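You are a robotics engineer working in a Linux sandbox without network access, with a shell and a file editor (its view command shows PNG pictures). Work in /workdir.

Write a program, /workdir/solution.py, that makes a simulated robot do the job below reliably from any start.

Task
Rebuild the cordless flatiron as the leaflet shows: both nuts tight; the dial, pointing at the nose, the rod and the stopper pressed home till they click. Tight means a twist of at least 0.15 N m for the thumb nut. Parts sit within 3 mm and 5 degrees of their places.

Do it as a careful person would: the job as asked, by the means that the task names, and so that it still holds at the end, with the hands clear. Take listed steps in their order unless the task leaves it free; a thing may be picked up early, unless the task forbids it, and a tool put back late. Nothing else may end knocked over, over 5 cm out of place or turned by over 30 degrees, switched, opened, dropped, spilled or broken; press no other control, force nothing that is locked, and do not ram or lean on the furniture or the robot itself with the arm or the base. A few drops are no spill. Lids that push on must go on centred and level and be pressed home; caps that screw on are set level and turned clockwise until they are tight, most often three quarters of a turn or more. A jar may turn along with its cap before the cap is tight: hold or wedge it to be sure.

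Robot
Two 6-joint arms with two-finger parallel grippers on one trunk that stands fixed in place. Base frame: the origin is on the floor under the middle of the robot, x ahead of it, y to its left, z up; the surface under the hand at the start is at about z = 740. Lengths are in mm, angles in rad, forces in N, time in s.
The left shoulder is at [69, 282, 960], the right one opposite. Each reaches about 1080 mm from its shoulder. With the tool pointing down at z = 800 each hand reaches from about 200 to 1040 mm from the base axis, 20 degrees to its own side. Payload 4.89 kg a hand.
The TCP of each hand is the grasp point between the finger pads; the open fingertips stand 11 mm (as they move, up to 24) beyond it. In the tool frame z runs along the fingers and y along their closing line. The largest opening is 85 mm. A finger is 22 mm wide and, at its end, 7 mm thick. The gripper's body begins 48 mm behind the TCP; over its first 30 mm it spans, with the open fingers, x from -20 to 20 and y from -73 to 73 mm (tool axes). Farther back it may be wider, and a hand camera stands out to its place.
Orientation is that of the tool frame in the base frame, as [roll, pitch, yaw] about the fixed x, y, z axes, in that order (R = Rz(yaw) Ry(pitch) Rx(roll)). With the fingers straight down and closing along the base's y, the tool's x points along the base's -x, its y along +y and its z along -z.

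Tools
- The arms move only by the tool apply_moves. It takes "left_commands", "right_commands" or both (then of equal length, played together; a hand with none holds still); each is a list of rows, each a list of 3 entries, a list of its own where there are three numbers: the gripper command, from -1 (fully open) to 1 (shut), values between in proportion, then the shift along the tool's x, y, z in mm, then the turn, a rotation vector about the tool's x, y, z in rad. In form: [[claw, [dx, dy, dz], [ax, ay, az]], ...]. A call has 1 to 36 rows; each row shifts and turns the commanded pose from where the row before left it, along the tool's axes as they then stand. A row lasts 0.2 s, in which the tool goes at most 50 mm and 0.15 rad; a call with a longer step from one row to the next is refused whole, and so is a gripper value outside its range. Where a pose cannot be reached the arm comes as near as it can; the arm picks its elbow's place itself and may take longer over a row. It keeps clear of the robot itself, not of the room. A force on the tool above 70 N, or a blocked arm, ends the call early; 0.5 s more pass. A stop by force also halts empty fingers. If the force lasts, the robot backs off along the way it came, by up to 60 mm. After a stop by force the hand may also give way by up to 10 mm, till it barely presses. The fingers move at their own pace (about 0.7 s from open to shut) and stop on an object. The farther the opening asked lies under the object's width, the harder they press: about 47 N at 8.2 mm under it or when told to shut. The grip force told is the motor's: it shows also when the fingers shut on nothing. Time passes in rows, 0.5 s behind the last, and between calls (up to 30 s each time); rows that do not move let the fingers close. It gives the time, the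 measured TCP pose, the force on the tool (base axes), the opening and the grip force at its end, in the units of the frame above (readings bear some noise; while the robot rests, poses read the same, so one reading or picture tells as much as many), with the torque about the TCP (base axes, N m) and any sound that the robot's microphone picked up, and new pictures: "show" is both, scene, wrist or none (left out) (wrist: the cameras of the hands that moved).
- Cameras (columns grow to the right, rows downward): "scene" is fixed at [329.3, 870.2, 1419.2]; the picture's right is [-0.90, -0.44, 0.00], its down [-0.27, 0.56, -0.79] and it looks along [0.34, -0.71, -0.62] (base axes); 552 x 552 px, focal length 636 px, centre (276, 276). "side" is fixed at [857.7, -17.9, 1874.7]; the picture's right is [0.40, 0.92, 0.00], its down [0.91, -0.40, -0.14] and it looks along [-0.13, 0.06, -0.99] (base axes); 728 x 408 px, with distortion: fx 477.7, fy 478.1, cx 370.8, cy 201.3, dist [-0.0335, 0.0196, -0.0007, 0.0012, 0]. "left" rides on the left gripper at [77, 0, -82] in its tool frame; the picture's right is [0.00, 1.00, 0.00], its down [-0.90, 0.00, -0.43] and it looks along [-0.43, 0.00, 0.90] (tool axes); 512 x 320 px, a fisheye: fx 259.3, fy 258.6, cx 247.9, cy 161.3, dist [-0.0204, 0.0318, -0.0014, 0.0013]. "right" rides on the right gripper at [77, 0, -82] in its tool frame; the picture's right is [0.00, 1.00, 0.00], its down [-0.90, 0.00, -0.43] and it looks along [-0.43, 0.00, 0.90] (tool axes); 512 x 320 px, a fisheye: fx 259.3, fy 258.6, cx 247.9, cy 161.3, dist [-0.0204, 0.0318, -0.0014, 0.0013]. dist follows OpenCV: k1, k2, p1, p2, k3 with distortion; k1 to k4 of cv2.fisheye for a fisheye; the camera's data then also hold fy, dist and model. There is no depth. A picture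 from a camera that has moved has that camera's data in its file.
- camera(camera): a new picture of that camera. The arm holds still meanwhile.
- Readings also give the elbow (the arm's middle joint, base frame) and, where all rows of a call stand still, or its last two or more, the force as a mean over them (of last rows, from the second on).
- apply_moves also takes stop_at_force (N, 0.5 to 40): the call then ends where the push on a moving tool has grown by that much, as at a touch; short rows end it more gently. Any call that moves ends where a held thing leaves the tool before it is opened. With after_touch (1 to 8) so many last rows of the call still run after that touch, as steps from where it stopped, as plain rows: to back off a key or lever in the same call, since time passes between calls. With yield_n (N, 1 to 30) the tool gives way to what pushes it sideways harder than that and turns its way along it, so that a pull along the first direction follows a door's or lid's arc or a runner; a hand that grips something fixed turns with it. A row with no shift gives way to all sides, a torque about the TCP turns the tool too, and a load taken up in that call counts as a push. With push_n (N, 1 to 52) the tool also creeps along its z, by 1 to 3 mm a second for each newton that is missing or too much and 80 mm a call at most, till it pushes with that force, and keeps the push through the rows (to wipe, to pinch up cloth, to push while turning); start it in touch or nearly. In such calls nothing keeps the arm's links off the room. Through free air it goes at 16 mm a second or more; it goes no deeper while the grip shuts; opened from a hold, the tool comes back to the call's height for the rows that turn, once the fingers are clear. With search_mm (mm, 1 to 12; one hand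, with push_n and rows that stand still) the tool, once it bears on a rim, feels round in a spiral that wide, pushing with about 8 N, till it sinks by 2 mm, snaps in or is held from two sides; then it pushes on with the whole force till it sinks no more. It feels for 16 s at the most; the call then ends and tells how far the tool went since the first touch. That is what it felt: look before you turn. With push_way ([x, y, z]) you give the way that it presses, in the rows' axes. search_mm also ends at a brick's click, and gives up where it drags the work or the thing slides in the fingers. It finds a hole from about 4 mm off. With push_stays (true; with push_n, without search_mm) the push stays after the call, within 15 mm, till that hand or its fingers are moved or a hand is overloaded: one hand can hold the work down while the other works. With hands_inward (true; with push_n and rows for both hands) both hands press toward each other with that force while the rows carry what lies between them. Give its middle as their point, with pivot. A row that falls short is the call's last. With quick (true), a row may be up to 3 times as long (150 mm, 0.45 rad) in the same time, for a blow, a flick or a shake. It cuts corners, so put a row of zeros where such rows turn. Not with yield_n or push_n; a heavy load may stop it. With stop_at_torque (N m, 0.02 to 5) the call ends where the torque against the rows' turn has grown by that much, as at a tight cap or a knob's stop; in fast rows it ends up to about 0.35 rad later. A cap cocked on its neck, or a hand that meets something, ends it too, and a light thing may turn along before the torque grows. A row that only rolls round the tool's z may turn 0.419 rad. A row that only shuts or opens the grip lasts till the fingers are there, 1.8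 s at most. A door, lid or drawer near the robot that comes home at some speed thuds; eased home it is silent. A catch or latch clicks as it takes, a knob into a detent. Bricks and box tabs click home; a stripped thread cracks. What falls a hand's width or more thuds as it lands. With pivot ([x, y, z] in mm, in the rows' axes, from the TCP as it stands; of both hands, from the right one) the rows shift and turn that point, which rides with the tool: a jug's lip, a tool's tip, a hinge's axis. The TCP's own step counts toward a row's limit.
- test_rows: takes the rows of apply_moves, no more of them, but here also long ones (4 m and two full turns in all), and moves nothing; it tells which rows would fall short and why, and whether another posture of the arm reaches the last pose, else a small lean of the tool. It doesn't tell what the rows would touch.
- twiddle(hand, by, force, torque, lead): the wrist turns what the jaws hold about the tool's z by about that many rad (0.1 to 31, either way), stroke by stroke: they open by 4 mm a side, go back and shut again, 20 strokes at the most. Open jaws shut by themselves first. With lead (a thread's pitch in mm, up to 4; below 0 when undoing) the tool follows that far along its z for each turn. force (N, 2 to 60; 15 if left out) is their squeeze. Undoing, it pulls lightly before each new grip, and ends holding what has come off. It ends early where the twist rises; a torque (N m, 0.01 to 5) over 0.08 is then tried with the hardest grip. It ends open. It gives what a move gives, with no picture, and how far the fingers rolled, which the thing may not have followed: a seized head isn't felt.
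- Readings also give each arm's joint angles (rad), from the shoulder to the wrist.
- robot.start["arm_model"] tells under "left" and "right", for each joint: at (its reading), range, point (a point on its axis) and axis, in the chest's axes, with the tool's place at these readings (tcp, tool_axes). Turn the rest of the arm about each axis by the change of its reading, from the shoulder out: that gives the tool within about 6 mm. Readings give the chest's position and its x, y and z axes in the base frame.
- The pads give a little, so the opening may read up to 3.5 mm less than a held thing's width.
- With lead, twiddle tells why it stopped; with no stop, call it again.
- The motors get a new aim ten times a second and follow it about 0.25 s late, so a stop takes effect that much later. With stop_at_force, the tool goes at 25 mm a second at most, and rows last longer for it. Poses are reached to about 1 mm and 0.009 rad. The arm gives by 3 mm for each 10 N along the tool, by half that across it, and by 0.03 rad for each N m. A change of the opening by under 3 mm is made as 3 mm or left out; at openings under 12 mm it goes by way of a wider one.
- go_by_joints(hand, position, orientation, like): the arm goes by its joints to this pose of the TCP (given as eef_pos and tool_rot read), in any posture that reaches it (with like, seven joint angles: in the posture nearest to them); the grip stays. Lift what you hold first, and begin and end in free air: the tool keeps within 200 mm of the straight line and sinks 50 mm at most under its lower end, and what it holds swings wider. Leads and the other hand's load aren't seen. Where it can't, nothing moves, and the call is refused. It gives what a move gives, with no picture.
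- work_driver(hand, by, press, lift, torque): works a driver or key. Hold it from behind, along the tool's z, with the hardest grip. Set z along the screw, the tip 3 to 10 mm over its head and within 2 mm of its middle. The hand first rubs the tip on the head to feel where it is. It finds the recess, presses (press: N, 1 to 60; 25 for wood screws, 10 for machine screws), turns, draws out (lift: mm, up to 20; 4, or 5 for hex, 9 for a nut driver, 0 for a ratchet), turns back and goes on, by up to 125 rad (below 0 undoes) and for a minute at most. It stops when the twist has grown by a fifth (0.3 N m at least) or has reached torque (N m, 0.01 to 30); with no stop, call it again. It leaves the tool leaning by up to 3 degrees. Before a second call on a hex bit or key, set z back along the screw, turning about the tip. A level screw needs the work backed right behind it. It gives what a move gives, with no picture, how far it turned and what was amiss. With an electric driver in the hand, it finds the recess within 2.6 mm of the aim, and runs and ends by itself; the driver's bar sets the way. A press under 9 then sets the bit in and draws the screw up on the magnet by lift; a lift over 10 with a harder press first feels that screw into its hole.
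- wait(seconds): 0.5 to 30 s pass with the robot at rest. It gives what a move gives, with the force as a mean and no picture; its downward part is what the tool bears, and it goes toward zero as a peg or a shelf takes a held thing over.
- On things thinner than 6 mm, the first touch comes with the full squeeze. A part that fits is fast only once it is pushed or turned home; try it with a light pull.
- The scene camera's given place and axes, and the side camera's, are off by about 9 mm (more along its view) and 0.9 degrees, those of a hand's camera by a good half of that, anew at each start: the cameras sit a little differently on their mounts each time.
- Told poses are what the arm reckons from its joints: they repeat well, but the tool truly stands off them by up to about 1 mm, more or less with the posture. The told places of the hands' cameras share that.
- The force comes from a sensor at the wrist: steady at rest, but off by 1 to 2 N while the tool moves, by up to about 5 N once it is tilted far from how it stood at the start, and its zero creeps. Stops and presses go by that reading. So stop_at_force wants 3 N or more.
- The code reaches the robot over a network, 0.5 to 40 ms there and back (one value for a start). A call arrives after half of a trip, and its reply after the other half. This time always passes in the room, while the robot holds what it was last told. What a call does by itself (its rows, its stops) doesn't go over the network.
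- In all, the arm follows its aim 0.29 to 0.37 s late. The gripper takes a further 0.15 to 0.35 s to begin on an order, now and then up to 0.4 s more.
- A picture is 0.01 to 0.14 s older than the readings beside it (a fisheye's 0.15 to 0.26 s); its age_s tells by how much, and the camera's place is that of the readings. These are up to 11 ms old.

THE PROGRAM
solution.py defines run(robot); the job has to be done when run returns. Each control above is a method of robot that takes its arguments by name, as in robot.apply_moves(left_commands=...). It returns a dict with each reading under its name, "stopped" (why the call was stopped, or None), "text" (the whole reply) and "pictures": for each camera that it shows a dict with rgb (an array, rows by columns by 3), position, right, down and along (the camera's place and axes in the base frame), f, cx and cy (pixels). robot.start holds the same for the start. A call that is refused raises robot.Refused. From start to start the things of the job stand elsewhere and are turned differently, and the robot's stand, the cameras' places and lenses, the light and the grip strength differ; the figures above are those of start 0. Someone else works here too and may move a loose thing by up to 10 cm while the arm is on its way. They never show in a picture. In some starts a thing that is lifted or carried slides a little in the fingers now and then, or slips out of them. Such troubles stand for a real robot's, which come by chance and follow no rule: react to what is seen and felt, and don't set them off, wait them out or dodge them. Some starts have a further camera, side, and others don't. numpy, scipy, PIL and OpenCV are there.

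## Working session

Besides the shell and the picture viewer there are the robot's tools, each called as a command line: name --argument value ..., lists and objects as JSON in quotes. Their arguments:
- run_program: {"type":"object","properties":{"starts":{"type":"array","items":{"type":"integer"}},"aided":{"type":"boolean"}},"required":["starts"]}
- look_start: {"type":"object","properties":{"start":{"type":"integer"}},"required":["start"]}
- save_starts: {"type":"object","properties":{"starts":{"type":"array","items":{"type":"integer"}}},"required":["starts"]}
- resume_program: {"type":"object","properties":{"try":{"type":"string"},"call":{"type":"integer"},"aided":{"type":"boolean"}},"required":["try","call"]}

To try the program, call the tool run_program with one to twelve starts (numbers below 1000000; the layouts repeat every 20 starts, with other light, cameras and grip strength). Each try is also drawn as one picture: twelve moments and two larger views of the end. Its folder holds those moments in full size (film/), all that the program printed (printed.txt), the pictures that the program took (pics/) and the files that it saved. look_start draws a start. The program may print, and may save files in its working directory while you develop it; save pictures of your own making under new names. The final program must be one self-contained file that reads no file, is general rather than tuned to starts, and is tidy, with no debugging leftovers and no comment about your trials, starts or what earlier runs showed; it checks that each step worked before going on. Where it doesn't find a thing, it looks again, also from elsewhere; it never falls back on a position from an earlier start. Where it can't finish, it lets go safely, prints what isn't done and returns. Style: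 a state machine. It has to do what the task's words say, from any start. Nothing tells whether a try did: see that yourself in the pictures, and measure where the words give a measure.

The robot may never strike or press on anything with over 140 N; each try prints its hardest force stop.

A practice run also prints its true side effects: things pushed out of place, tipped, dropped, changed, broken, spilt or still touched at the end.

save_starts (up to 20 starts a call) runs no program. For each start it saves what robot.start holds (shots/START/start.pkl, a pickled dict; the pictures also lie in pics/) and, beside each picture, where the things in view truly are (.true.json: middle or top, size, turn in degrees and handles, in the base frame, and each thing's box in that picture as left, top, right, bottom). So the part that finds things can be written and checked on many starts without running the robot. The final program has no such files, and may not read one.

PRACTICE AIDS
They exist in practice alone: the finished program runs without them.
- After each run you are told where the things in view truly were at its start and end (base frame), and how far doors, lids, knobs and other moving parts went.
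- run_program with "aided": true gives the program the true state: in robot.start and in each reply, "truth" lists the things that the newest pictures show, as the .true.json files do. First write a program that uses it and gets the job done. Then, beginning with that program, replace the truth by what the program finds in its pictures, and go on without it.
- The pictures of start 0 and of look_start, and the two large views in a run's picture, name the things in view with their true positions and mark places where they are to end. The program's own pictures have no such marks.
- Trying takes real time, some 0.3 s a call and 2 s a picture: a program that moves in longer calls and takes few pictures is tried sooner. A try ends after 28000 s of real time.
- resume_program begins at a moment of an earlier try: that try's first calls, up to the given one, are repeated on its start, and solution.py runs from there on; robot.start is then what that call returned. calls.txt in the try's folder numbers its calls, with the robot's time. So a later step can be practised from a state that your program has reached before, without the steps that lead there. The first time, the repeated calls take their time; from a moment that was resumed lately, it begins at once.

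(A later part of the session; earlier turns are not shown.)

```bash
cd /workdir/dev; cat src/20_models.py src/25_parts.py
```

```text
# --------------------------------------------------------------------------
# Shapes.  A part's z is up as it sits in the iron, with 0 at its underside;
# its x runs from the nose to the heel, with 0 at the (front) hole.
# --------------------------------------------------------------------------

NOZZLE_X, SPINDLE_X, REAR_X, FILLER_X = 28.0, 87.0, 147.0, -32.0
STUD_TOP, NOZZLE_TOP, SPINDLE_TOP = 110.0, 46.0, 40.0
SOLE_TOP = 8.0
SOLE_WIDTHS = np.array([0.8, 14.6, 25.2, 33.4, 41.0, 46.2, 50.3, 52.8, 53.6, 53.2, 51.7, 49.0, 45.4])


def sole_outline(nose, heel, scale=1.0):
    return list(zip(np.linspace(nose, heel, len(SOLE_WIDTHS)), scale * SOLE_WIDTHS))


def pin(radius, foot, top, x, y=0.0):
    return lathe([(radius, foot), (radius, top - 0.9 * radius), (0.5 * radius, top)], x, y, sides=12)


SOLEPLATE = Shape(
    [mirrored((0, sole_outline(-72, 168)), (SOLE_TOP, sole_outline(-72, 168))),
     pin(3, SOLE_TOP, STUD_TOP, 0), pin(3, SOLE_TOP, STUD_TOP, REAR_X),
     pin(3.8, SOLE_TOP, NOZZLE_TOP, NOZZLE_X), pin(3, SOLE_TOP, SPINDLE_TOP, SPINDLE_X)],
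    spacing=4)

SKIRT = Shape(
    [mirrored((0, sole_outline(-71, 167.5, 0.99)), (5.8, sole_outline(-71, 167.5, 0.98)),
              (9.3, sole_outline(-64, 166.5, 0.875))),
     mirrored(*[(z, [(-50.4, 10.2), (-15, 26.2), (165.2, 26.4)]) for z in (9.3, 20)]),
     pin(2.5, 20, 27, REAR_X, 16), pin(2.5, 20, 27, REAR_X, -16)],
    [circle(3.3, 20), circle(4.3, 20, NOZZLE_X), circle(3.8, 20, SPINDLE_X), circle(3.3, 20, REAR_X)],
    spacing=4)

TANK = Shape(
    [mirrored((0, [(-49, 10.4), (-15, 26), (44, 26)]), (26.8, [(-48.3, 10), (-15, 26), (44, 26)]),
              (28.6, [(-46.6, 8), (-15, 25), (44, 25)])),
     mirrored((28.6, [(-17.6, 23.6), (44, 23.6)]), (50, [(-16.4, 21.5), (41.6, 21.5)]),
              (55, [(-15.2, 18.6), (41, 18.6)]))],
    [circle(3.3, 55), circle(5.4, 55, NOZZLE_X), circle(6.1, 28.6, FILLER_X)],
    spacing=3)

HEEL = Shape(
    [mirrored((0, rounded(-17, 17, 26, 6.5)), (52.4, rounded(-15.9, 15.9, 24.5, 7)),
              (55, rounded(-14.5, 14.5, 23, 5.6)))],
    [circle(3.3, 55)], spacing=3)

HANDLE = Shape(
    [mirrored((0, rounded(-14.7, 161.7, 13, 9)), (3.5, rounded(-16.3, 163.3, 15, 9.5)),
              (13.5, rounded(-16.2, 163.2, 15, 9.5)), (16, rounded(-15, 162, 14, 9)))],
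    [circle(3.3, 16), circle(5.3, 16, NOZZLE_X), circle(3.3, 16, REAR_X), rectangle((49.7, 126.2), (-9, 9), 16.6)],
    spacing=3)

GASKET = Shape([lathe([(10.9, 0), (10.9, 9.5)])], [circle(4.3, 9.5), circle(4.3, 0)[::-1]])
DIAL = Shape([lathe([(20.1, 0), (19.8, 11), (19, 12.5)], sides=32)],
             [[(-18.4, 0, 12.7), (2.2, -7.4, 12.7), (2.2, 7.4, 12.7)]])
NUT = Shape([lathe([(11.7, 0), (11.7, 13.5), (10.3, 16)])])
ROD = Shape([lathe([(3.4, 0), (4.9, 1.5), (4.9, 40)]), lathe([(9, 40), (9, 57.6), (7.4, 60)])])
STOPPER = Shape([lathe([(5, 0), (5.9, 1), (5.9, 8)]), lathe([(9, 8), (9, 20.8), (6.8, 23)])], spacing=1.5)

TRAY_FLOOR = 6.0
TRAY_WALLS = [box((-125, 125), (-155, 155), (0, TRAY_FLOOR)),
              box((-125, -119), (-155, 155), (0, 11)), box((119, 125), (-155, 155), (0, 11)),
              box((-125, 125), (-155, -149), (0, 11)), box((-125, 125), (149, 155), (0, 11))]
FELT_BORDER = rectangle((-118.7, 118.7), (-148.7, 148.7), TRAY_FLOOR)
TRAY = Shape(TRAY_WALLS, [FELT_BORDER], spacing=8)
FITTINGS_TRAY = Shape(
    TRAY_WALLS + [box((44, 76), (-116, -84), (TRAY_FLOOR, 18)), box((45, 75), (-45, -15), (TRAY_FLOOR, 26))],
    [FELT_BORDER, circle(6.2, 18, 60, -100), circle(5.5, 26, 60, -30)], spacing=8)

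LEAFLET = Shape(
    [mirrored((0, [(0, 210), (193, 210)]), (265, [(141, 210)]))],
    [moved(frame(turn=-62 * DEG * Y), rectangle((0, 300), (-210, 210), 0))], spacing=12)

SEARCH_PATCH = Shape([lathe([(radius, 0), (radius, 1)]) for radius in (40, 110)], spacing=30)


@dataclass(frozen=True)
class Paint:
    """A colour as `View.tone` gives it, with the table's brightness as zero."""
    tone: tuple
    spread: tuple


WOOD = Paint((0.19, -0.36, 0.0), (0.11, 0.20, 1.0))
NEUTRAL = Paint((0.02, -0.06, 0.0), (0.10, 0.16, 1.0))
FELT = Paint((0.01, -0.05, -0.22), (0.10, 0.16, 0.3))
PRINT = Paint((-0.30, -0.02, 0.0), (0.70, 0.22, 2.5))
WHITE = Paint((0.02, -0.08, 0.50), (0.10, 0.16, 0.42))
BLACK = Paint((0.02, -0.06, -1.10), (0.15, 0.20, 0.6))
TEAL = Paint((-0.90, -0.04, -0.1), (0.50, 0.20, 1.0))
BLUE = Paint((-0.26, 0.16, -0.1), (0.22, 0.16, 1.0))
ORANGE = Paint((0.64, -0.80, -0.4), (0.22, 0.50, 1.0))
YELLOW = Paint((0.23, -1.20, -0.1), (0.16, 0.55, 1.0))


@dataclass(frozen=True, eq=False)
class Kind:
    """How a thing looks and lies: `period` is the turn about its z after which it looks the same."""
    shape: Shape
    paint: Paint
    chart_height: float
    period: float = 2 * np.pi
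    rests: tuple = (0 * Y,)
    painted: float = 0.4
    loose: bool = True
    least: float = 0.35


TRAYS = ("tray", "other tray")
NUTS = ("front nut", "rear nut")
KINDS = {
    **dict.fromkeys(TRAYS, Kind(TRAY, FELT, 6, np.pi, loose=False, least=0.2)),
    "leaflet": Kind(LEAFLET, PRINT, 5, np.pi / 2, loose=False),
    "skirt": Kind(SKIRT, TEAL, 14),
    "tank": Kind(TANK, BLUE, 25),
    "soleplate": Kind(SOLEPLATE, NEUTRAL, 8, loose=False),
    "handle": Kind(HANDLE, WHITE, 18, painted=0.3),
    "heel block": Kind(HEEL, WHITE, 45, np.pi),
    "gasket": Kind(GASKET, ORANGE, 10, 0.0),
    "rod": Kind(ROD, YELLOW, 13, 0.0, (84 * DEG * Y,)),
    **dict.fromkeys(NUTS, Kind(NUT, BLACK, 14, 0.0)),
    "dial": Kind(DIAL, WHITE, 16, painted=0.07),
    "stopper": Kind(STOPPER, NEUTRAL, 18, 0.0, (92 * DEG * Y, np.pi * Y, 0 * Y), least=0.18),
}


def fingertip(width):
    """How far the fingertips stand beyond the TCP at this opening."""
    return np.sqrt(57.5 ** 2 - (width / 2 - 5.5) ** 2) - 33


@lru_cache(maxsize=None)
def gripper_shape(width):
    """The hand in its tool frame, for an opening in whole mm."""
    tip, inner = fingertip(width), width / 2
    solids = [box((-20, 20), (-42, 42), (-100, -48)),
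              lathe([(30, -92), (39, -110), (39, -200)], sides=12),
              box((-58, -32), (-18, 18), (-150, -78)),
              [(x, y, z) for x, z in ((83, -79), (62, -88), (104, -114), (83, -125)) for y in (-14, 14)],
              [(x, y, z) for x, z in ((72, -103), (72, -113), (38, -116), (38, -126)) for y in (-5, 5)]]
    for side in (1, -1):
        solids += [box((-11, 11), (side * inner, side * (inner + 7)), (tip - 39, tip)),
                   box((-8, 8), (side * inner, side * (inner + 13.5)), (tip - 39, tip - 7)),
                   np.concatenate([box((-14, 14), (side * (inner + 2), side * (inner + 15)), [tip - 39]),
                                   box((-14, 14), [side * (inner + 30)], [tip - 48]),
                                   box((-19.5, 19.5), (side * 12, side * 72), [-84])])]
    return Shape(solids, spacing=5)


@lru_cache(maxsize=None)
def finger_shape(width):
    """The part of the hand that its own camera sees."""
    return Shape(gripper_shape(width).solids[:1] + gripper_shape(width).solids[5:])


# --------------------------------------------------------------------------
# The parts: how each is held, where it goes and how it is made fast
# --------------------------------------------------------------------------

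ANY_YAW = tuple(range(0, 360, 15))


@dataclass(frozen=True, eq=False)
class Grasp:
    """The tool's pose in a part's frame, with the part's width there; `cant` leans the hand sideways to reach far."""
    pose: np.ndarray
    width: float
    pitch: float
    cant: float
    cost: float


def grasps(point, width, yaws, tips, pitches=(0, 12, 30), cost=0.0):
    """Grasps about a point, angles in degrees; `tips` are the fingertips' offsets (aside, beyond) from it, best first."""
    result = []
    pitches = sorted({(i, sign * pitch) for i, pitch in enumerate(pitches) for sign in (1, -1)})
    for yaw, (i, pitch), (j, (aside, beyond)) in itertools.product(yaws, pitches, enumerate(tips)):
        pose = tool_pose(point, yaw * DEG) @ frame(turn=pitch * DEG * Y) @ frame((aside, 0, beyond - fingertip(width)))
        result += [Grasp(pose, width, pitch, cant * DEG, cost + 0.7 * i + 0.7 * j + abs(cant))
                   for cant in ((0, 10, -10) if pitch == 0 else (0,))]
    return result


def straight(*depths):
    return [(0, depth) for depth in depths]


SLANTED_TIPS = [(0, 7), (0, 4.5), (5.5, 5), (-5.5, 5), (0, 2), (4, 3), (-4, 3), (0, -1.5)]
PLUG_PITCHES = (0, 45, 50, 40, 90, 180, 75, 105, 135)
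PLUG_MOUNTS = (0, -40, -45, -50)


@dataclass(frozen=True, eq=False)
class Part:
    """`seat` is where its origin ends up in the iron, `entry` the height at which it meets its pin or hole."""
    grasps: list
    seat: tuple = (0, 0, 0)
    entry: float = 0.0
    mount_pitches: tuple = (0,)
    fastening: str = ""
    pinch: float = 9.0


PARTS = {
    "soleplate": Part(grasps((0, 0, 100), 6, (90, 270), straight(29), (0,))
                      + grasps((REAR_X, 0, 100), 6, (90, 270), straight(29), (0,), cost=3)),
    "gasket": Part(grasps((0, 0, 4.7), 21.8, ANY_YAW, straight(3.2, 2, 0.5, -1.5)),
                   (NOZZLE_X, 0, SOLE_TOP), NOZZLE_TOP, pinch=3.5),
    "skirt": Part([grasp for x in (66, 50, 82, 36, 98)
                   for grasp in grasps((x, 0, 15), 52.7, (0, 180), straight(4), cost=abs(x - 66) / 8)],
                  (0, 0, SOLE_TOP), STUD_TOP),
    "dial": Part(grasps((0, 0, 6), 41, ANY_YAW, straight(3.5, 2, 0)),
                 (SPINDLE_X, 0, 28), SPINDLE_TOP, fastening="press"),
    "heel block": Part(grasps((0, 0, 45), 32.8, (90, 270), straight(20, 12))
                       + grasps((0, 0, 45), 50.4, (0, 180), straight(20, 12)),
                       (REAR_X, 0, 28), STUD_TOP),
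    "tank": Part(grasps((6, 0, 24), 52, (0, 180), straight(6))
                 + grasps((13, 0, 45), 60, (90, 270), straight(10), cost=6),
                 (0, 0, 28), STUD_TOP),
    "handle": Part([grasp for x in (74, 58, 90, 42, 106)
                    for grasp in grasps((x, 0, 8), 30, (0, 180), straight(5, 2), cost=abs(x - 74) / 8)],
                   (0, 0, 83), STUD_TOP),
    **{name: Part(grasps((0, 0, 8), 23.5, ANY_YAW, straight(5, 3, 1)), (x, 0, 99), STUD_TOP, fastening="screw")
       for name, x in zip(NUTS, (0, REAR_X))},
    "stopper": Part(grasps((0, 0, 15.5), 18, ANY_YAW, SLANTED_TIPS, PLUG_PITCHES)
                    + grasps((0, 0, 10.5), 18, ANY_YAW, straight(1.5), (135,), cost=2),
                    (FILLER_X, 0, 48.6), 56.6, PLUG_MOUNTS, "press"),
    "rod": Part(grasps((0, 0, 50), 18, ANY_YAW, SLANTED_TIPS, PLUG_PITCHES)
                + grasps((0, 0, 28), 9.8, (0, 180), straight(4, 2), (90, 84), cost=4)
                + grasps((0, 0, 14), 9.8, (0, 180), straight(3, 1.5), (90, 84), cost=6),
                (NOZZLE_X, 0, 59), 99, PLUG_MOUNTS, "press"),
}


@lru_cache(maxsize=None)
def assembled(names):
    """The shape of the iron with these parts on it."""
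    shapes = [(KINDS[name].shape, np.array(PARTS[name].seat)) for name in names]
    return Shape([solid + seat for shape, seat in shapes for solid in shape.solids],
                 [mark + seat for shape, seat in shapes for mark in shape.marks], spacing=3)


def alike(name, pose):
    """The poses in which the part looks and works as in this one."""
    step = KINDS[name].period or 15 * DEG
    return [pose @ frame(turn=yaw * Z) for yaw in np.arange(0, 2 * np.pi - 0.01, step)]


def unrolled(pose):
    """The pose of a round part, rolled about its axis until its y is level."""
    axis = pose[:3, 2]
    side = unit(np.cross(Z, axis)) if abs(axis[2]) < 0.995 else unit(np.cross(axis, X))
    return frame(pose[:3, 3], np.stack([np.cross(side, axis), side, axis], 1))
```

```bash
cd /workdir/dev; cat src/30_vision.py src/35_finding.py
```

```text
# --------------------------------------------------------------------------
# Pictures, and fitting shapes to them
# --------------------------------------------------------------------------

CAMERA_MOUNT = frame((77, 0, -82), (-0.3487, -0.3487, 1.5420))
EDGE_CHANNELS = np.array([[0.30, 0.50, 0.20], [0.8, -0.8, 0.0], [0.3, 0.3, -0.6]], np.float32)


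class Camera:
    """What is learnt about a hand camera: its pose on the hand and its colour cast."""

    def __init__(self):
        self.mount = CAMERA_MOUNT
        self.cast = np.array([0.0, 0.0, 5.0])

    def balance(self, views):
        """Takes the colour cast from the table's wood."""
        casts = np.concatenate([view.tone[::4, ::4].reshape(-1, 3) for view in views]) - WOOD.tone
        for limits in ((0.22, 0.28, 1.5), (0.08, 0.12, 0.6)):
            wood = (np.abs(casts - self.cast) < limits).all(1)
            if wood.mean() > 0.05:
                self.cast = np.median(casts[wood], axis=0)


class View:
    """A hand camera's picture with the pose and opening of the hand that took it."""

    def __init__(self, picture, camera, tool, width, carried=()):
        self.rgb = np.asarray(picture["rgb"])
        self.focal = np.array([picture["f"], picture.get("fy", picture["f"])])
        self.middle = np.array([picture["cx"], picture["cy"]])
        self.lens = np.r_[np.asarray(picture["dist"])[::-1], 1.0]
        self.size = np.array(self.rgb.shape[1::-1])
        self.camera, self.tool = camera, tool
        self.fingers = Thing(finger_shape(round(width)), tool)
        self.carried = carried
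        self._orientations = {}

    @property
    def pose(self):
        return self.tool @ self.camera.mount

    @property
    def eye(self):
        return self.pose[:3, 3]

    def project(self, points):
        pose = self.pose
        local = (points - pose[:3, 3]) @ pose[:3, :3]
        radial = length(local[..., :2]) + 1e-9
        angle = np.arctan2(radial, local[..., 2])
        bent = angle * np.polyval(self.lens, np.minimum(angle, 1.3) ** 2)
        return local[..., :2] * (bent / radial)[..., None] * self.focal + self.middle

    def ground(self, pixels, z):
        """Where the rays through these pixels come down to the height z."""
        flat = (np.asarray(pixels, float) - self.middle) / self.focal
        bent = angle = length(flat)
        for _ in range(4):
            angle = bent / np.polyval(self.lens, angle ** 2)
        local = np.concatenate([unit(flat) * np.sin(angle)[..., None], np.cos(angle)[..., None]], -1)
        rays = local @ self.pose[:3, :3].T
        return self.eye + rays * ((z - self.eye[2]) / np.minimum(rays[..., 2], -0.05))[..., None]

    def scale(self, point):
        """Pixels per mm at that point."""
        return self.focal[0] / length(point - self.eye)

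    def inside(self, pixels, border=4):
        return (((pixels > border) & (pixels < self.size - 1 - border)).all(-1)
                & (length((pixels - self.middle) / self.focal) < 1.0))

    def shows(self, points, others=()):
        """Which points lie in the picture with nothing in front of them."""
        seen = self.inside(self.project(points))
        for thing, margin in [(near, 2.0) for near in (self.fingers, *self.carried)] + [(other, 0.0) for other in others]:
            seen[seen] = ~thing.hides(points[seen], self.eye, margin)
        return seen

    def silhouette(self, things, margin=0):
        """The pixels that these things cover, grown by so many."""
        covered = np.zeros(self.rgb.shape[:2], np.uint8)
        for thing in things:
            for cloud in thing.shape.clouds:
                pixels = self.project(moved(thing.pose, cloud))
                pixels = pixels[length((pixels - self.middle) / self.focal) < 1.4]
                if len(pixels):
                    cv2.fillConvexPoly(covered, cv2.convexHull(pixels.round().astype(np.int32)), 1)
        return cv2.dilate(covered, disc(margin)) > 0

    @cached_property
    def open_pixels(self):
        """The pixels that show the room, not the fingers or the lens's rim."""
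        pixels = np.indices(self.size).T
        return self.inside(pixels, 1) & ~self.silhouette([self.fingers, *self.carried], 12)

    @cached_property
    def tone(self):
        """The logarithms of red over green, of blue over green, and of green."""
        logs = np.log(cv2.GaussianBlur(self.rgb.astype(np.float32), (0, 0), 1.0) + 6)
        return logs @ np.array([[1, 0, 0], [-1, -1, 1], [0, 1, 0]], np.float32)

    def likeness(self, paint):
        """How much each pixel looks like this paint, from 0 to 1."""
        misfit = (self.tone - (self.camera.cast + paint.tone).astype(np.float32)) / np.float32(paint.spread)
        return 1 / (1 + (misfit * misfit).sum(2) ** 3)

    def bumps(self, clear):
        """How much lighter small spots are than the grey around them, as is the top of a grey thing on felt."""
        grey = cv2.erode(clear * (self.likeness(NEUTRAL) > 0.5), disc(2))
        near, wide = (cv2.GaussianBlur(grey * self.tone[..., 2], (0, 0), blur)
                      / (cv2.GaussianBlur(grey, (0, 0), blur) + 1e-4) for blur in (3.5, 9))
        return grey * np.clip(near - wide, -0.1, 0.1)

    def slopes(self, blur):
        """The colour gradient along columns and along rows."""
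        image = cv2.GaussianBlur(self.rgb.astype(np.float32) @ EDGE_CHANNELS.T, (0, 0), blur)
        return [cv2.Scharr(image, cv2.CV_32F, dx, 1 - dx, scale=1 / 32) for dx in (1, 0)]

    @cached_property
    def fine_slopes(self):
        return self.slopes(0.6)

    @cached_property
    def grain(self):
        """The gradient that noise alone makes."""
        return max(0.5, float(np.median(length(self.fine_slopes[0][::3, ::3]))))

    def orientations(self, blur):
        """Edge directions as doubled angles; long where an edge is distinct."""
        if blur not in self._orientations:
            gx, gy = self.slopes(blur)
            xx, yy, xy = (gx * gx).sum(2), (gy * gy).sum(2), (gx * gy).sum(2)
            floor = (2.0 * self.grain / blur) ** 2 + 0.5 * cv2.GaussianBlur(xx + yy, (0, 0), 2 * blur)
            self._orientations[blur] = np.stack([xx - yy, 2 * xy], -1) / (xx + yy + floor)[..., None]
        return self._orientations[blur]


def disc(radius):
    return cv2.getStructuringElement(cv2.MORPH_ELLIPSE, (2 * round(radius) + 1,) * 2)


def sample(image, pixels, kind=cv2.INTER_LINEAR):
    return cv2.remap(image, np.asarray(pixels, np.float32), None, kind)


def outline(view, thing):
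    """The edges that face the camera: points, pixels, normals, pixel lengths, and which must show."""
    points, steps, left, right, is_mark = thing.shape.edges
    eye = moved(inverse(thing.pose), view.eye)
    sight = unit(eye - points)
    facing_left, facing_right = (sight * left).sum(1), (sight * right).sum(1)
    sure = (facing_left * facing_right < 0) | (is_mark & (facing_left > 0.15))
    crease = (np.minimum(facing_left, facing_right) > 0.2) & ((left * right).sum(1) < 0.5)
    keep = np.flatnonzero(sure | crease)
    if len(thing.shape.solids) > 1:
        keep = keep[~thing.shape.hides(points[keep] + 1.5 * sight[keep], eye, -0.02)]
    points = moved(thing.pose, points[keep])
    pixels = view.project(points)
    along = (view.project(points + 0.1 * steps[keep] @ thing.pose[:3, :3].T) - pixels) * 10
    return points, pixels, unit(along[:, ::-1] * (1, -1)), length(along), sure[keep]


class Matches:
    """The picture's edges that lie within `reach` pixels of a thing's outline."""

    def __init__(self, view, thing, others, reach):
        points, pixels, normals, sizes, sure = outline(view, thing)
        seen = view.shows(points + 1.5 * unit(view.eye - points), others)
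        self.view = view
        self.expected = np.minimum(sizes, 3.0)[sure].sum()
        self.points, self.sure, self.weights = points[seen], sure[seen], np.minimum(sizes[seen], 3.0)
        pixels, normals = pixels[seen], normals[seen]
        self.slopes = np.stack([((view.project(self.points + 0.1 * axis) - pixels) * normals).sum(1) * 10
                                for axis in (X, Y, Z)], 1)
        self.offsets = self.strengths = np.zeros((0, 3))
        if seen.any():
            self._scan(pixels, normals, reach)

    def _scan(self, pixels, normals, reach):
        """Keeps the three strongest edges along each normal."""
        steps = np.arange(-reach - 0.5, reach + 0.6, 0.5)
        grid = pixels[:, None] + steps[:, None] * normals[:, None]
        gx, gy = (sample(slope, grid, cv2.INTER_CUBIC) for slope in self.view.fine_slopes)
        nx, ny = normals[:, None, :1], normals[:, None, 1:]
        across, along = length(gx * nx + gy * ny), length(gy * nx - gx * ny)
        before, here, after = across[:, :-2], across[:, 1:-1], across[:, 2:]
        peaks = np.where((here > before) & (here >= after), np.maximum(here - along[:, 1:-1], 0), 0)
        places = steps[1:-1] + np.clip(0.25 * (after - before) / (2 * here - before - after + 1e-6), -0.3, 0.3)
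        best = np.argsort(-peaks, axis=1)[:, :3]
        self.offsets, self.strengths = np.take_along_axis(places, best, 1), np.take_along_axis(peaks, best, 1)

    def rows(self, about):
        """Pixels of offset per shift and turn of the thing, in the axes of the pose `about`."""
        turning = np.cross(self.points - about[:3, 3], self.slopes)
        return np.hstack([self.slopes @ about[:3, :3], turning @ about[:3, :3]])

    def choose(self, expected, spread):
        """The likeliest edge for each piece: its offset and how far to trust it (0 to 1)."""
        nearness = np.exp(-0.5 * ((self.offsets - expected[:, None]) / spread) ** 2)
        pick = np.arange(len(nearness)), np.argmax(nearness * self.strengths, axis=1)
        strength = self.strengths[pick]
        floor = 2.0 * self.view.grain + 0.15 * self.strengths[:, 0]
        return self.offsets[pick], nearness[pick] * strength ** 2 / (strength ** 2 + floor ** 2)


def solve(matches, rows, prior_offset, prior_spread, reach):
    """Robust least squares for a step that brings outlines onto the pictures' edges."""
    stiffness = 1 / np.asarray(prior_spread, float) ** 2
    step = np.zeros(len(stiffness))
    for spread in np.geomspace(max(0.6 * reach, 0.8), max(0.2 * reach, 0.7), 5):
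        normal, right_side = np.diag(stiffness), -stiffness * prior_offset
        for match, row in zip(matches, rows):
            offsets, trust = match.choose(row @ step, spread)
            weighted = row.T * (trust * match.weights * np.where(match.sure, 1.0, 0.4))
            normal += weighted @ row
            right_side += weighted @ offsets
        step = np.linalg.solve(normal, right_side)
    return step


def support(thing, views, others=()):
    """The share of the thing's outline that the pictures show as edges."""
    found = seen = whole = 0.0
    for view in views:
        match = Matches(view, thing, others, 2.0)
        trust = match.choose(np.zeros(len(match.points)), 0.8)[1]
        found += (trust * match.weights)[match.sure].sum()
        seen += match.weights[match.sure].sum()
        whole = max(whole, match.expected if len(match.points) else 0.0)
    return found / max(seen, 0.3 * whole, 10.0)


FLAT = (30, 30, 0.02, 1e-4, 1e-4, 0.5)
LEVEL = (30, 30, 5, 1e-4, 1e-4, 0.5)
FREE = (10, 10, 10, 0.3, 0.3, 0.3)


def fit(thing, views, freedom, others=(), reaches=(5, 3, 2), axes=np.eye(3)):
    """The thing moved onto its edges; `freedom` tells how far it may shift and turn in these axes."""
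    fitted = Thing(thing.shape, thing.pose)
    total = np.zeros(6)
    for reach in reaches:
        about = frame(fitted.centre, axes)
        matches = [Matches(view, fitted, others, reach) for view in views]
        step = solve(matches, [match.rows(about) for match in matches], total, freedom, reach)
        fitted.pose = about @ frame(step[:3], step[3:]) @ inverse(about) @ fitted.pose
        total += step
    fitted.score = support(fitted, views, others)
    return fitted


def settle(thing, views, usual, others=(), axes=np.eye(3), jolts=(), gain=0.12):
    """Fits the thing within its usual freedom, unless it fits clearly better tilted or jolted out of that."""
    plain = fit(thing, views, usual, others, (8, 4, 3, 2), axes)
    about = frame(plain.centre, axes)
    starts = [plain.pose] + [about @ jolt @ inverse(about) @ plain.pose for jolt in jolts if plain.score < 0.6]
    free = max((fit(Thing(thing.shape, pose), views, FREE, others, (8, 5, 3, 2), axes) for pose in starts),
               key=lambda fitted: fitted.score)
    return free if free.score > plain.score + gain else plain


def agreement(view, thing, shifts):
    """How well the picture's edges run along the thing's outline, for each shift over the table."""
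    size = thing.shape.radius * view.scale(thing.centre)
    blur = 1.0 if size < 25 else 1.5 if size < 45 else 2.0 if size < 110 else 3.0
    points, pixels, normals, sizes, sure = outline(view, thing)
    used = np.flatnonzero(sure)[::1 + sure.sum() // 120]
    points, pixels, (nx, ny), weights = points[used], pixels[used], normals[used].T, np.sqrt(sizes[used])
    motion = np.stack([view.project(points + axis) - pixels for axis in (X, Y)], 1)
    seen = sample(view.orientations(blur), pixels[:, None] + shifts[:, :2] @ motion)
    wanted = np.stack([nx * nx - ny * ny, 2 * nx * ny], 1) * (weights / weights.sum())[:, None]
    return np.einsum("psk,pk->s", seen, wanted.astype(np.float32))


def scan(views, shape, poses, radius, keep=3):
    """Slides each pose over the table by up to `radius`; returns those that meet most edges."""
    steps = np.linspace(-radius, radius, max(21, int(0.7 * radius)))
    shifts = box(steps, steps, [0])
    shifts = shifts[length(shifts) <= radius]
    results = []
    for pose in poses:
        scores = np.mean([agreement(view, Thing(shape, pose), shifts) for view in views], axis=0)
        results.append(Thing(shape, shifted(pose, shifts[scores.argmax()]), scores.max()))
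    best = []
    for result in sorted(results, key=lambda thing: -thing.score):
        if len(best) < keep and all(gap(result.pose, other.pose)[1] > 0.4 for other in best):
            best.append(result)
    return best


def sighting(view, thing, others, radius):
    """Matches for a thing that this view may show up to `radius` mm off its place."""
    seen = fit(scan([view], thing.shape, [thing.pose], radius)[0], [view], FLAT, others, (4, 2))
    match = Matches(view, seen, others, 2)
    displaced = match.points - moved(thing.pose @ inverse(seen.pose), match.points)
    match.offsets = match.offsets + (match.slopes * displaced).sum(1, keepdims=True)
    return match


def calibrate(camera, views, things, others):
    """Finds the camera's true pose on the hand from views of things that lie flat.

    Moves the things to where they then appear and returns by how much they all rose.
    """
    spreads = np.r_[[5] * 3, [0.012] * 3, 3, [30, 30, 0.3] * len(things)]
    total = np.zeros(len(spreads))
    pairs = [(view, index) for view in views for index, thing in enumerate(things)
             if view.shows(thing.corners, others).mean() > 0.7]
    for radius, reach in ((18, 25), (8, 6), (0, 2.5), (0, 2)):
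        matches, rows = [], []
        for view, index in pairs:
            thing, around = things[index], things[:index] + things[index + 1:] + others
            match = sighting(view, thing, around, radius) if radius else Matches(view, thing, around, reach)
            row = np.zeros((len(match.points), len(spreads)))
            own = match.rows(frame(thing.centre))
            row[:, :6], row[:, 6] = -match.rows(view.pose), own[:, 2]
            row[:, 7 + 3 * index:10 + 3 * index] = own[:, [0, 1, 5]]
            matches.append(match)
            rows.append(row)
        step = solve(matches, rows, total, spreads, reach)
        total += step
        camera.mount = camera.mount @ frame(step[:3], step[3:6])
        for thing, (dx, dy, yaw) in zip(things, step[7:].reshape(-1, 3)):
            thing.pose = shifted(turned(thing.pose, yaw * Z, thing.centre), (dx, dy, step[6]))
    return total[6]


# --------------------------------------------------------------------------
# Finding things: colour tells where to try, edges tell whether it is there
# --------------------------------------------------------------------------

CELL = 4.0
GRID = np.stack(np.meshgrid(np.arange(200, 1240, CELL), np.arange(-800, 800, CELL), [0.0], indexing="ij"), -1)[:, :, 0]


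def cell_of(point):
    return tuple(np.clip(np.round((point - GRID[0, 0])[:2] / CELL).astype(int), 0, np.array(GRID.shape[:2]) - 1))


def cells_near(thing, margin):
    cells = GRID + (thing.corners[:, 2].min() + 4) * Z
    return thing.distance(cells.reshape(-1, 3), margin).reshape(GRID.shape[:2]) < margin


def chart(views, paint, z, known=()):
    """For each cell at the height z, the share of views that show the paint there (with no paint: a bump)."""
    painted, shown = np.zeros((2, *GRID.shape[:2]), np.float32)
    for view in views:
        pixels = view.project(GRID + z * Z)
        weight = view.scale(GRID + z * Z) ** 2
        clear = (view.open_pixels & ~view.silhouette(known, 3)).astype(np.float32)
        painted += weight * sample(clear * view.likeness(paint) if paint else view.bumps(clear), pixels)
        shown += weight * sample(clear, pixels)
    return painted / (shown + 0.05)


def footprint(thing, margin=0.0):
    """The cells under a thing that stands at the origin, as a square kernel."""
    half = int((length(thing.corners[:, :2]).max() + 30) / CELL) + 1
    cells = np.zeros((2 * half + 1,) * 2, np.uint8)
    for solid in thing.shape.solids:
        corners = moved(thing.pose, solid)[:, 1::-1] / CELL + half
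        cv2.fillConvexPoly(cells, cv2.convexHull(corners.round().astype(np.int32)), 1)
    return cv2.dilate(cells, disc(margin / CELL)).astype(np.float32)


def blobs(share, shape, poses, allowed):
    """Yields, best first, the places where a chart shows the shape's footprint, with the poses that suit each."""
    scores = []
    for pose in poses:
        inner = footprint(Thing(shape, pose))
        ring = footprint(Thing(shape, pose), 16) - footprint(Thing(shape, pose), 4)
        scores.append(cv2.filter2D(share, -1, inner / inner.sum() - 0.8 * ring / ring.sum()))
    scores = np.array(scores)
    best = scores.max(0) * allowed
    while best.max() > 0.03:
        cell = np.unravel_index(best.argmax(), best.shape)
        suited = (scores[:, *cell] > 0.8 * best[cell]) | (shape.radius < 50)
        yield GRID[cell], best[cell], list(itertools.compress(poses, suited))
        best[length(GRID - GRID[cell]) < max(0.7 * shape.radius, 16)] = 0


def best_views(views, thing, others=(), count=3):
    """The views that show the thing largest and least hidden."""
    skin = moved(thing.pose, thing.shape.skin[::1 + len(thing.shape.skin) // 40])
    shares = [view.shows(skin + 3 * unit(view.eye - skin), others).mean() for view in views]
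    ranked = sorted(zip(shares, views), key=lambda pair: -pair[0] ** 3 * pair[1].scale(thing.centre))
    return [view for share, view in ranked[:count] if share > 0.3]


def resting(shape, turn, yaw=0.0, place=(0, 0, 0)):
    """The pose of a shape that lies on the place, turned so and then by yaw."""
    pose = frame(turn=yaw * Z) @ frame(turn=turn) @ frame(-shape.centre)
    return shifted(pose, place - moved(pose, shape.corners)[:, 2].min() * Z)


def rest_poses(kind):
    """The ways a thing may lie at the origin, in steps of yaw that move its outline by a few mm."""
    poses = []
    for turn in kind.rests:
        period = kind.period if abs(frame(turn=turn)[2, 2]) > 0.99 else 2 * np.pi
        count = max(1, round(period / np.clip(7 / kind.shape.radius, 4 * DEG, 18 * DEG)))
        poses += [resting(kind.shape, turn, yaw) for yaw in (np.arange(count) / count - 0.5) * period]
    return poses
```

```bash
cd /workdir/dev; cat src/40_arm.py src/50_room.py src/60_planning.py
```

```text
# --------------------------------------------------------------------------
# The arms
# --------------------------------------------------------------------------

ROWS_PER_CALL = 36
ROW_TIME = 0.2
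FULL_OPENING = 85.0


class Setback(Exception):
    """A step did not work out; the state machine recovers and tries again."""


class Arm:
    """One arm with its hand and camera: its kinematics, and the calls that move it."""

    def __init__(self, robot, side):
        self.robot, self.side = robot, side
        self.outward = 1 if side == "left" else -1
        self.camera = Camera()
        self.calibrated = False
        self.reading = robot.start
        self.aim = self.tool
        self.opening = FULL_OPENING
        self.load = None
        self.clicked = False
        self.rest = tool_pose((400, self.outward * 430, 1040))

        model = robot.start["arm_model"][side]
        points, across = np.array(model["point"]), np.array(model["axis"][1])
        self.base = points[0] + robot.start["chest position"]
        self.upper = length(np.cross(points[3] - points[1], across))
        self.fore = length(np.cross(points[4] - points[3], across))
        self.sideways = (points[5] - points[0]) @ across
        self.wrist = length(np.cross(points[6] - points[5], model["axis"][6]))
        self.hand = abs((model["tcp"] - points[5]) @ model["axis"][6])
        self.ranges = np.array(model["range"])[[1, 3, 4, 6]]

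    def _read(self, name):
        return np.array(self.reading[f"{self.side}_{name}"], float)

    @property
    def tool(self):
        return frame(self._read("eef_pos"), Rotation.from_euler("xyz", self._read("tool_rot")).as_matrix())

    @property
    def width(self):
        return float(self._read("width"))

    @property
    def squeeze(self):
        return float(self._read("finger_force"))

    @property
    def force(self):
        return self._read("force")

    @property
    def torque(self):
        return self._read("wrist_torque")

    def heading(self, tool):
        offset = (tool[:3, 3] - self.hand * tool[:3, 2] - self.base)[:2]
        return np.arctan2(offset[1], offset[0]) - np.arcsin(np.clip(self.sideways / length(offset), -1, 1))

    def links(self, tool, spare=0.0):
        """Points along the wrist and forearm at this pose, or None if it is out of reach."""
        heading = self.heading(tool)
        ahead, left = frame(turn=heading * Z)[:3, :2].T
        along = tool[:3, 2]
        wrist_axis = unit(np.cross(along, left))
        third = tool[:3, 3] - self.hand * along
        second = third - self.wrist * wrist_axis
        first = second - self.sideways * left
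        out, up = (first - self.base) @ ahead, first[2] - self.base[2]
        span = np.hypot(out, up)
        if not 220 < span < self.upper + self.fore - 8 - 10 * spare or abs(along @ left) > 0.8 - 0.1 * spare:
            return None
        elbow = np.arccos((span ** 2 - self.upper ** 2 - self.fore ** 2) / (2 * self.upper * self.fore))
        shoulder = np.arctan2(out, up) - np.arctan2(self.fore * np.sin(elbow), self.upper + self.fore * np.cos(elbow))
        pitch = shoulder + elbow + np.arctan2(wrist_axis[2], wrist_axis @ ahead)
        roll = np.arctan2(tool[:3, 1] @ wrist_axis, -tool[:3, 0] @ wrist_axis)
        joints, margin = np.array([shoulder, elbow, pitch, roll]), 0.02 + 0.08 * spare
        if (joints < self.ranges[:, 0] + margin).any() or (joints > self.ranges[:, 1] - margin).any():
            return None
        bend = self.base + self.upper * (np.sin(shoulder) * ahead + np.cos(shoulder) * Z)
        return np.array([third + 40 * along, third - 20 * along, (third + second) / 2, second - 20 * wrist_axis,
                         (first + second) / 2, first + 20 * self.outward * left, *np.linspace(first, bend, 6)])

    def line(self, start, end, speed=235.0, turn_rate=0.7):
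        """Poses a row apart from start to end, turning the way that the last joint allows."""
        ends = []
        for pose in (start, end):
            (yaw, lean), heading = attitude(pose), self.heading(pose)
            ends.append(np.r_[pose[:3, 3], heading + wrapped(yaw - heading), lean])
        change = ends[1] - ends[0]
        count = int(max(length(change[:3]) / speed, length(change[3:]) / turn_rate) / ROW_TIME) + 1
        while True:
            poses = [tool_pose(s[:3], s[3], s[4:]) for s in np.linspace(*ends, count + 1)]
            if max(gap(*pair)[1] for pair in itertools.pairwise(poses)) < 0.149:
                return poses[1:]
            count += 1 + count // 10

    def _send(self, steps, **options):
        claw = float(np.clip(1 - 2 * self.opening / FULL_OPENING, -1, 1))
        rows = [[claw, step[:3, 3].tolist(), turn_of(step).tolist()] for step in steps]
        self.reading = self.robot.apply_moves(**{f"{self.side}_commands": rows}, **options)
        self.clicked |= "click" in self.reading["text"]
        return self.reading["stopped"] or ("out of reach" if "out of reach" in self.reading["text"] else None)

    def follow(self, poses, settle=0, **options):
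        """Moves through the poses; returns why it stopped short, or None."""
        poses = list(poses) + [poses[-1]] * settle
        for first in range(0, len(poses), ROWS_PER_CALL):
            chunk = [self.aim] + poses[first:first + ROWS_PER_CALL]
            stopped = self._send([inverse(a) @ b for a, b in itertools.pairwise(chunk)], **options)
            if stopped:
                self.aim = self._nearest_on(chunk) if "row's line" in stopped else self.tool
                return stopped
            self.aim = chunk[-1]
        return None

    def _nearest_on(self, poses):
        """The place on a path where the tool has got to."""
        here, options = self.tool[:3, 3], []
        for start, end in itertools.pairwise(poses):
            step = end[:3, 3] - start[:3, 3]
            options.append(shifted(start, step * np.clip((here - start[:3, 3]) @ step / (step @ step + 1e-9), 0, 1)))
        return min(options, key=lambda pose: length(pose[:3, 3] - here))

    def slide(self, goal, speed=235.0, **options):
        return self.follow(self.line(self.aim, goal, speed), **options)

    def stay(self, rows=1, **options):
        stopped = self._send([np.eye(4)] * rows, **options)
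        if stopped or options:
            self.aim = self.tool
        return stopped

    def trim(self):
        """In free air the reading strays little from the aim: the rest is an error in `aim`."""
        error = inverse(self.aim) @ self.tool
        shift, turn = error[:3, 3], turn_of(error)
        self.aim = self.aim @ frame(shift - 0.8 * np.clip(shift, -1, 1), turn - 0.8 * np.clip(turn, -0.008, 0.008))

    def home_in(self, goal):
        """Takes out, sideways, what the joints' friction leaves of the way to a goal just reached."""
        for _ in range(3):
            error = (goal - self.tool)[:3, 3] * (1, 1, 0)
            if length(error) < 0.35:
                break
            self.follow([shifted(self.aim, 0.7 * error)])

    def lower(self, height, speed, force):
        """Goes straight down until the TCP is at that height; tells whether it met something first."""
        return bool(self.slide(shifted(self.aim, (height - self.aim[2, 3]) * Z), speed, stop_at_force=force))

    def rise(self, by, speed=100.0):
        return self.slide(shifted(self.aim, by * Z), speed)

    def twiddle(self, **options):
        self.reading = self.robot.twiddle(hand=self.side, **options)
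        self.aim, self.opening = self.tool, self.width
        return self.reading["text"]

    def set_opening(self, opening):
        self.opening = float(np.clip(opening, 0, FULL_OPENING))
        return self.stay()

    def picture(self):
        shot = self.robot.camera(camera=self.side)["pictures"][self.side]
        return View(shot, self.camera, self.tool, self.width)

    def preview(self, tool):
        """The geometry of a picture not yet taken."""
        carried = [] if self.load is None else [Thing(self.load.shape, tool @ self.load.pose)]
        return View(self.robot.start["pictures"][self.side], self.camera, tool, self.width, carried)


# --------------------------------------------------------------------------
# The room as far as it is known, and ways through it
# --------------------------------------------------------------------------

LINK_RADIUS = 52.0


class Room:
    """The table and the things on it."""

    def __init__(self):
        self.table = 740.0
        self.things, self.last_seen = {}, {}
        self.right_wall, self.back_wall = -np.inf, np.inf
        self.top = self.bare = np.zeros(GRID.shape[:2], bool)

    def others(self, *names):
        return [thing for name, thing in self.things.items() if name not in names]

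    @property
    def trays(self):
        return [thing for name, thing in self.things.items() if name in TRAYS]

    def on_tray(self, points):
        inside = [(np.abs(moved(inverse(tray.pose), points)) < TRAY.high)[..., :2].all(-1) for tray in self.trays]
        return np.any(inside, axis=0)

    def floor(self, point):
        return self.table + TRAY_FLOOR * self.on_tray(point)

    def map_table(self, views):
        """Finds how far the table's top reaches and where it is bare."""
        self.bare = cv2.morphologyEx(chart(views, WOOD, self.table), cv2.MORPH_OPEN, disc(3)) > 0.85
        if self.bare.any():
            low, high = np.percentile(GRID[self.bare], [0.2, 99.8], axis=0)
            self.top = ((GRID >= low) & (GRID <= high)).all(-1)
            self.right_wall, self.back_wall = low[1], high[0]

    def find(self, name, views, near=None):
        """Searches the views for a thing, if given only near that point; forgets it where they do not show it."""
        kind = KINDS[name]
        poses, known = rest_poses(kind), self.others(name, *(TRAYS if kind.loose else ()))
        share = chart(views, kind.paint, self.table + kind.chart_height, known)
        if kind.loose and kind.paint is NEUTRAL:
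            bumps = np.maximum(*[chart(views, None, self.table + height, known) for height in (21, 29)])
            share = np.where(self.on_tray(GRID), cv2.dilate(np.clip(bumps / 0.025 - 0.6, 0, 1), disc(1)), share)
        if kind.loose:
            share *= cv2.erode(self.top.astype(np.uint8), disc(10), borderValue=0)
        allowed = self.top & (near is None or length((GRID - near)[..., :2]) < 130)
        found = []
        for place, strength, suited in itertools.islice(blobs(share * self.top, kind.shape, poses, allowed), 5):
            suited = [shifted(pose, place + self.floor(place) * Z) for pose in suited]
            chosen = best_views(views, Thing(kind.shape, suited[0]), known)
            chosen = [view for view in chosen if view.camera is chosen[0].camera]
            for guess in scan(chosen, kind.shape, suited, 11 + 0.13 * kind.shape.radius) if chosen else []:
                thing = fit(guess, chosen, FLAT, known)
                thing.score *= min(1.0, strength / kind.painted)
                found.append(thing)
        self.things.pop(name, None)
        if any(thing.score > kind.least for thing in found):
            self.things[name] = max(found, key=lambda thing: thing.score)
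            self.last_seen[name] = self.things[name].centre
        return name in self.things

    def refresh(self, views, *spared):
        """Looks again for the parts that should be in these views but are not where they were."""
        for name, thing in list(self.things.items()):
            others = self.others(name, *TRAYS)
            shown = [view for view in views if view.scale(thing.centre) > 1 and view.shows(thing.corners, others).all()]
            if KINDS[name].loose and name not in spared and shown:
                if fit(thing, shown, FLAT, others).score < max(KINDS[name].least, 0.6 * thing.score):
                    self.find(name, views, thing.centre)

    def add_blocks(self, views):
        """Gives the two wooden blocks to the tray, and the end of it, where the views show them."""
        tops = [mark.mean(0) + (10, 10, 0) for mark in FITTINGS_TRAY.marks[1:]]
        wood = chart(views, WOOD, self.table + 20)
        options = [(tray, tray.pose @ frame(turn=yaw * Z)) for tray in self.trays for yaw in (0, np.pi)]
        tray, pose = max(options, key=lambda option: sum(wood[cell_of(top)] for top in moved(option[1], tops)))
        tray.shape, tray.pose = FITTINGS_TRAY, pose

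    def free_spot(self, name, wish, space, stretch=0.0):
        """A bare place near the wish with that much space about it, and about points `stretch` before and behind."""
        free = self.bare & self.top & ~np.any([cells_near(thing, 5) for thing in self.others(name)], axis=0)
        room = cv2.distanceTransform(np.pad(free, 1).astype(np.uint8), cv2.DIST_L2, 5)[1:-1, 1:-1] * CELL
        room = cv2.erode(room, np.ones((2 * round(stretch / CELL) + 1, 1)))
        cost = length(GRID[..., :2] - wish) + 4 * np.maximum(0, space - room) + 40 * np.maximum(0, 0.6 * space - room)
        return GRID[np.unravel_index(cost.argmin(), cost.shape)] + self.table * Z

    def room_for(self, body, ignore=(), within=30.0):
        """How far a body stays from the things on the table."""
        skin, least = moved(body.pose, body.shape.skin), within
        for thing in self.others(*ignore):
            if length(thing.centre - body.centre) < thing.shape.radius + body.shape.radius + least:
                near = thing.distance(skin, least + 25).min()
                if near < least + 25:
                    least = min(least, near, body.distance(moved(thing.pose, thing.shape.skin), within).min())
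        return least

    def clearance(self, arm, tool, width, load=None, ignore=(), spare=0.0):
        """How far arm, hand and load stay from everything; -inf if the pose is out of reach."""
        links = arm.links(tool, spare)
        if links is None:
            return -np.inf
        hand = Thing(gripper_shape(round(width)), tool)
        gaps = [self._within_walls(links) - LINK_RADIUS, self._within_walls(hand.corners), self.room_for(hand, ignore)]
        gaps += [thing.distance(links, 90).min() - LINK_RADIUS for thing in self.others(*ignore)]
        if load is not None:
            carried = Thing(load.shape, tool @ load.pose)
            gaps += [self._within_walls(carried.corners), self.room_for(carried, ignore)]
        return min(gaps)

    def _within_walls(self, points):
        return min(points[:, 2].min() - self.table, points[:, 1].min() - self.right_wall,
                   self.back_wall - points[:, 0].max())

    def route(self, arm, goal, **pace):
        """The lowest way to the goal that keeps clear of everything: up, across and down."""
        start, width = arm.aim, max(arm.width, arm.opening)

        def free(pose):
            return self.clearance(arm, pose, width, arm.load)

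        def raised(pose, height):
            """As near to that height as the arm gets; if need be, nearer to the shoulder."""
            rise = max(0.0, height - pose[2, 3])
            inward = unit((arm.base - pose[:3, 3]) * (1, 1, 0))
            options = [shifted(pose, rise * (Z + slant * inward)) for slant in (0, 0.3, 0.6)]
            return next((option for option in options if arm.links(option) is not None), options[0])

        wanted = min(18.0, 3 + 0.2 * gap(start, goal)[0] + 20 * gap(start, goal)[1])
        at_start, at_goal = min(free(start) - 1.5, 2.0), min(free(goal) - 1.5, 2.0)
        for height in min(start[2, 3], goal[2, 3]) + np.arange(0, 330, 25):
            top_start, top_goal = raised(start, height), raised(goal, height)
            legs = [(top_start, top_goal, wanted), (start, top_start, at_start), (top_goal, goal, at_goal)]
            if all(free(pose) >= need for a, b, need in legs for pose in arm.line(a, b, 90, 0.6)):
                corners = [start, top_start, top_goal, goal]
                legs = [arm.line(a, b, **pace) for a, b in itertools.pairwise(corners) if not np.allclose(a, b)]
                return [pose for leg in legs for pose in leg] or [goal]
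        raise Setback(f"no clear way for the {arm.side} arm")


# --------------------------------------------------------------------------
# Choosing grasps and viewpoints
# --------------------------------------------------------------------------

# The gap between each open finger and the part, the sideways slack to everything else, and what that costs.
LEEWAYS = ((9, 5, 0), (6, 3, 1), (4, 2, 2.5), (2.5, 1, 5), (2, 0, 9))


def leeway(room, arm, tool, width, ignore):
    """The opening with which the hand can come down to this pose or leave it, and its cost (inf if none)."""
    def clear(shift, opening):
        return room.clearance(arm, shifted(tool, shift), opening, ignore=ignore) > 0.5

    if clear(0 * Z, width):
        side = unit(tool[:3, 1] * (1, 1, 0))
        nudges = [a * side + b * np.cross(Z, side) for a in (1, -1) for b in (1, -1)]
        for space, slack, cost in LEEWAYS:
            opening = min(width + 2 * space, FULL_OPENING)
            if all(clear(shift, opening) for shift in [slack * nudge for nudge in nudges] + [12 * Z, 30 * Z, 55 * Z]):
                return opening, cost
    return width + 4, np.inf


def strain(arm, tool):
    """A cost for wrist angles far from the easy ones."""
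    yaw, lean = attitude(tool)
    return 0.5 * wrapped(yaw - arm.heading(tool)) ** 2 + (np.inf if length(lean) > 56 * DEG else length(lean))


def cheapest(options, surcharge):
    """The (cost, option) that is least once the slow `surcharge` is added, or (inf, None)."""
    best = (np.inf, None)
    for cost, option in sorted(options, key=lambda pair: pair[0]):
        if cost >= best[0]:
            break
        best = min(best, (cost + surcharge(option), option), key=lambda pair: pair[0])
    return best


def choose_release(room, arm, name, grasp_pose, width, goals):
    """The cost and tool pose that best put the part at one of the goals, each a (cost, pose)."""
    tools = [(cost + strain(arm, goal @ grasp_pose), goal @ grasp_pose) for cost, goal in goals]
    return cheapest(tools, lambda tool: 0.5 * leeway(room, arm, tool, width, (name,))[1])


def grasping_tool(thing, grasp):
    tip = frame(fingertip(grasp.width) * Z)
    return thing.pose @ grasp.pose @ tip @ frame(-abs(grasp.cant) * grasp.width * 0.7 * Z, grasp.cant * X) @ inverse(tip)


def choose_grasp(room, arm, name, candidates, goals, ignore=()):
    """The grasp with which the part can best be taken and put at one of the goals, or None."""
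    thing = room.things[name]

    def surcharge(grasp):
        cost = leeway(room, arm, grasping_tool(thing, grasp), grasp.width, (name, *ignore))[1]
        return cost if cost == np.inf else cost + choose_release(room, arm, name, grasp.pose, grasp.width, goals)[0]

    level = [grasp for grasp in candidates if abs(thing.pose[2, :3] @ grasp.pose[:3, 1]) < 0.15]
    return cheapest([(grasp.cost + strain(arm, grasping_tool(thing, grasp)), grasp) for grasp in level], surcharge)[1]


def view_pose(target, distance, yaw=0.0, back=0.0, off_axis=0.0):
    """The tool pose whose camera has the target in view; `back` leans the camera toward looking straight down."""
    tool = tool_pose((0, 0, 0), yaw) @ frame(turn=back * Y)
    ahead = distance * np.array([0, np.sin(off_axis), np.cos(off_axis)])
    return shifted(tool, target - moved(tool @ CAMERA_MOUNT, ahead))


def viewpoints_around(thing):
    distance = 135 + thing.shape.radius
    return [view_pose(thing.centre, distance + farther, yaw * DEG, back * DEG, off_axis * DEG)
            for farther in (0, 70) for yaw in (0, 50, -50, 100, -100)
            for back, off_axis in ((0, -12), (0, 12), (25, 15))]


def viewpoints_beside(tool):
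    """Poses for a hand that holds something and is to stay turned as it is."""
    return [shifted(tool, shift) for shift in box((-50, 0, 50, 100), (-130, -60, 60, 130), (0, 50))]


def choose_viewpoints(room, arm, thing, candidates, count=2):
    """Clear poses that show much of the thing, large, and from different sides."""
    skin = moved(thing.pose, thing.shape.skin[::1 + len(thing.shape.skin) // 80])
    others = [other for other in room.others(*TRAYS) if other is not thing]
    options = []
    for tool in candidates:
        if room.clearance(arm, tool, max(arm.width, arm.opening), arm.load, spare=1) > 12:
            view = arm.preview(tool)
            sights = unit(view.eye - skin)
            worth = (0.05 + view.shows(skin + 3 * sights, others).mean()) ** 2 * view.scale(thing.centre)
            options.append((worth, unit(sights.mean(0)), tool))
    chosen, here = [], arm.aim
    while options and len(chosen) < count:
        _, sight, here = max(options, key=lambda option: option[0] / (4 + len(arm.line(here, option[2])) * ROW_TIME))
        options = [(worth * min(1.0, length(other - sight) / 0.55) ** 2, other, tool) for worth, other, tool in options]
        chosen.append(here)
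    if not chosen:
        raise Setback("no clear place to look from")
    return chosen
```

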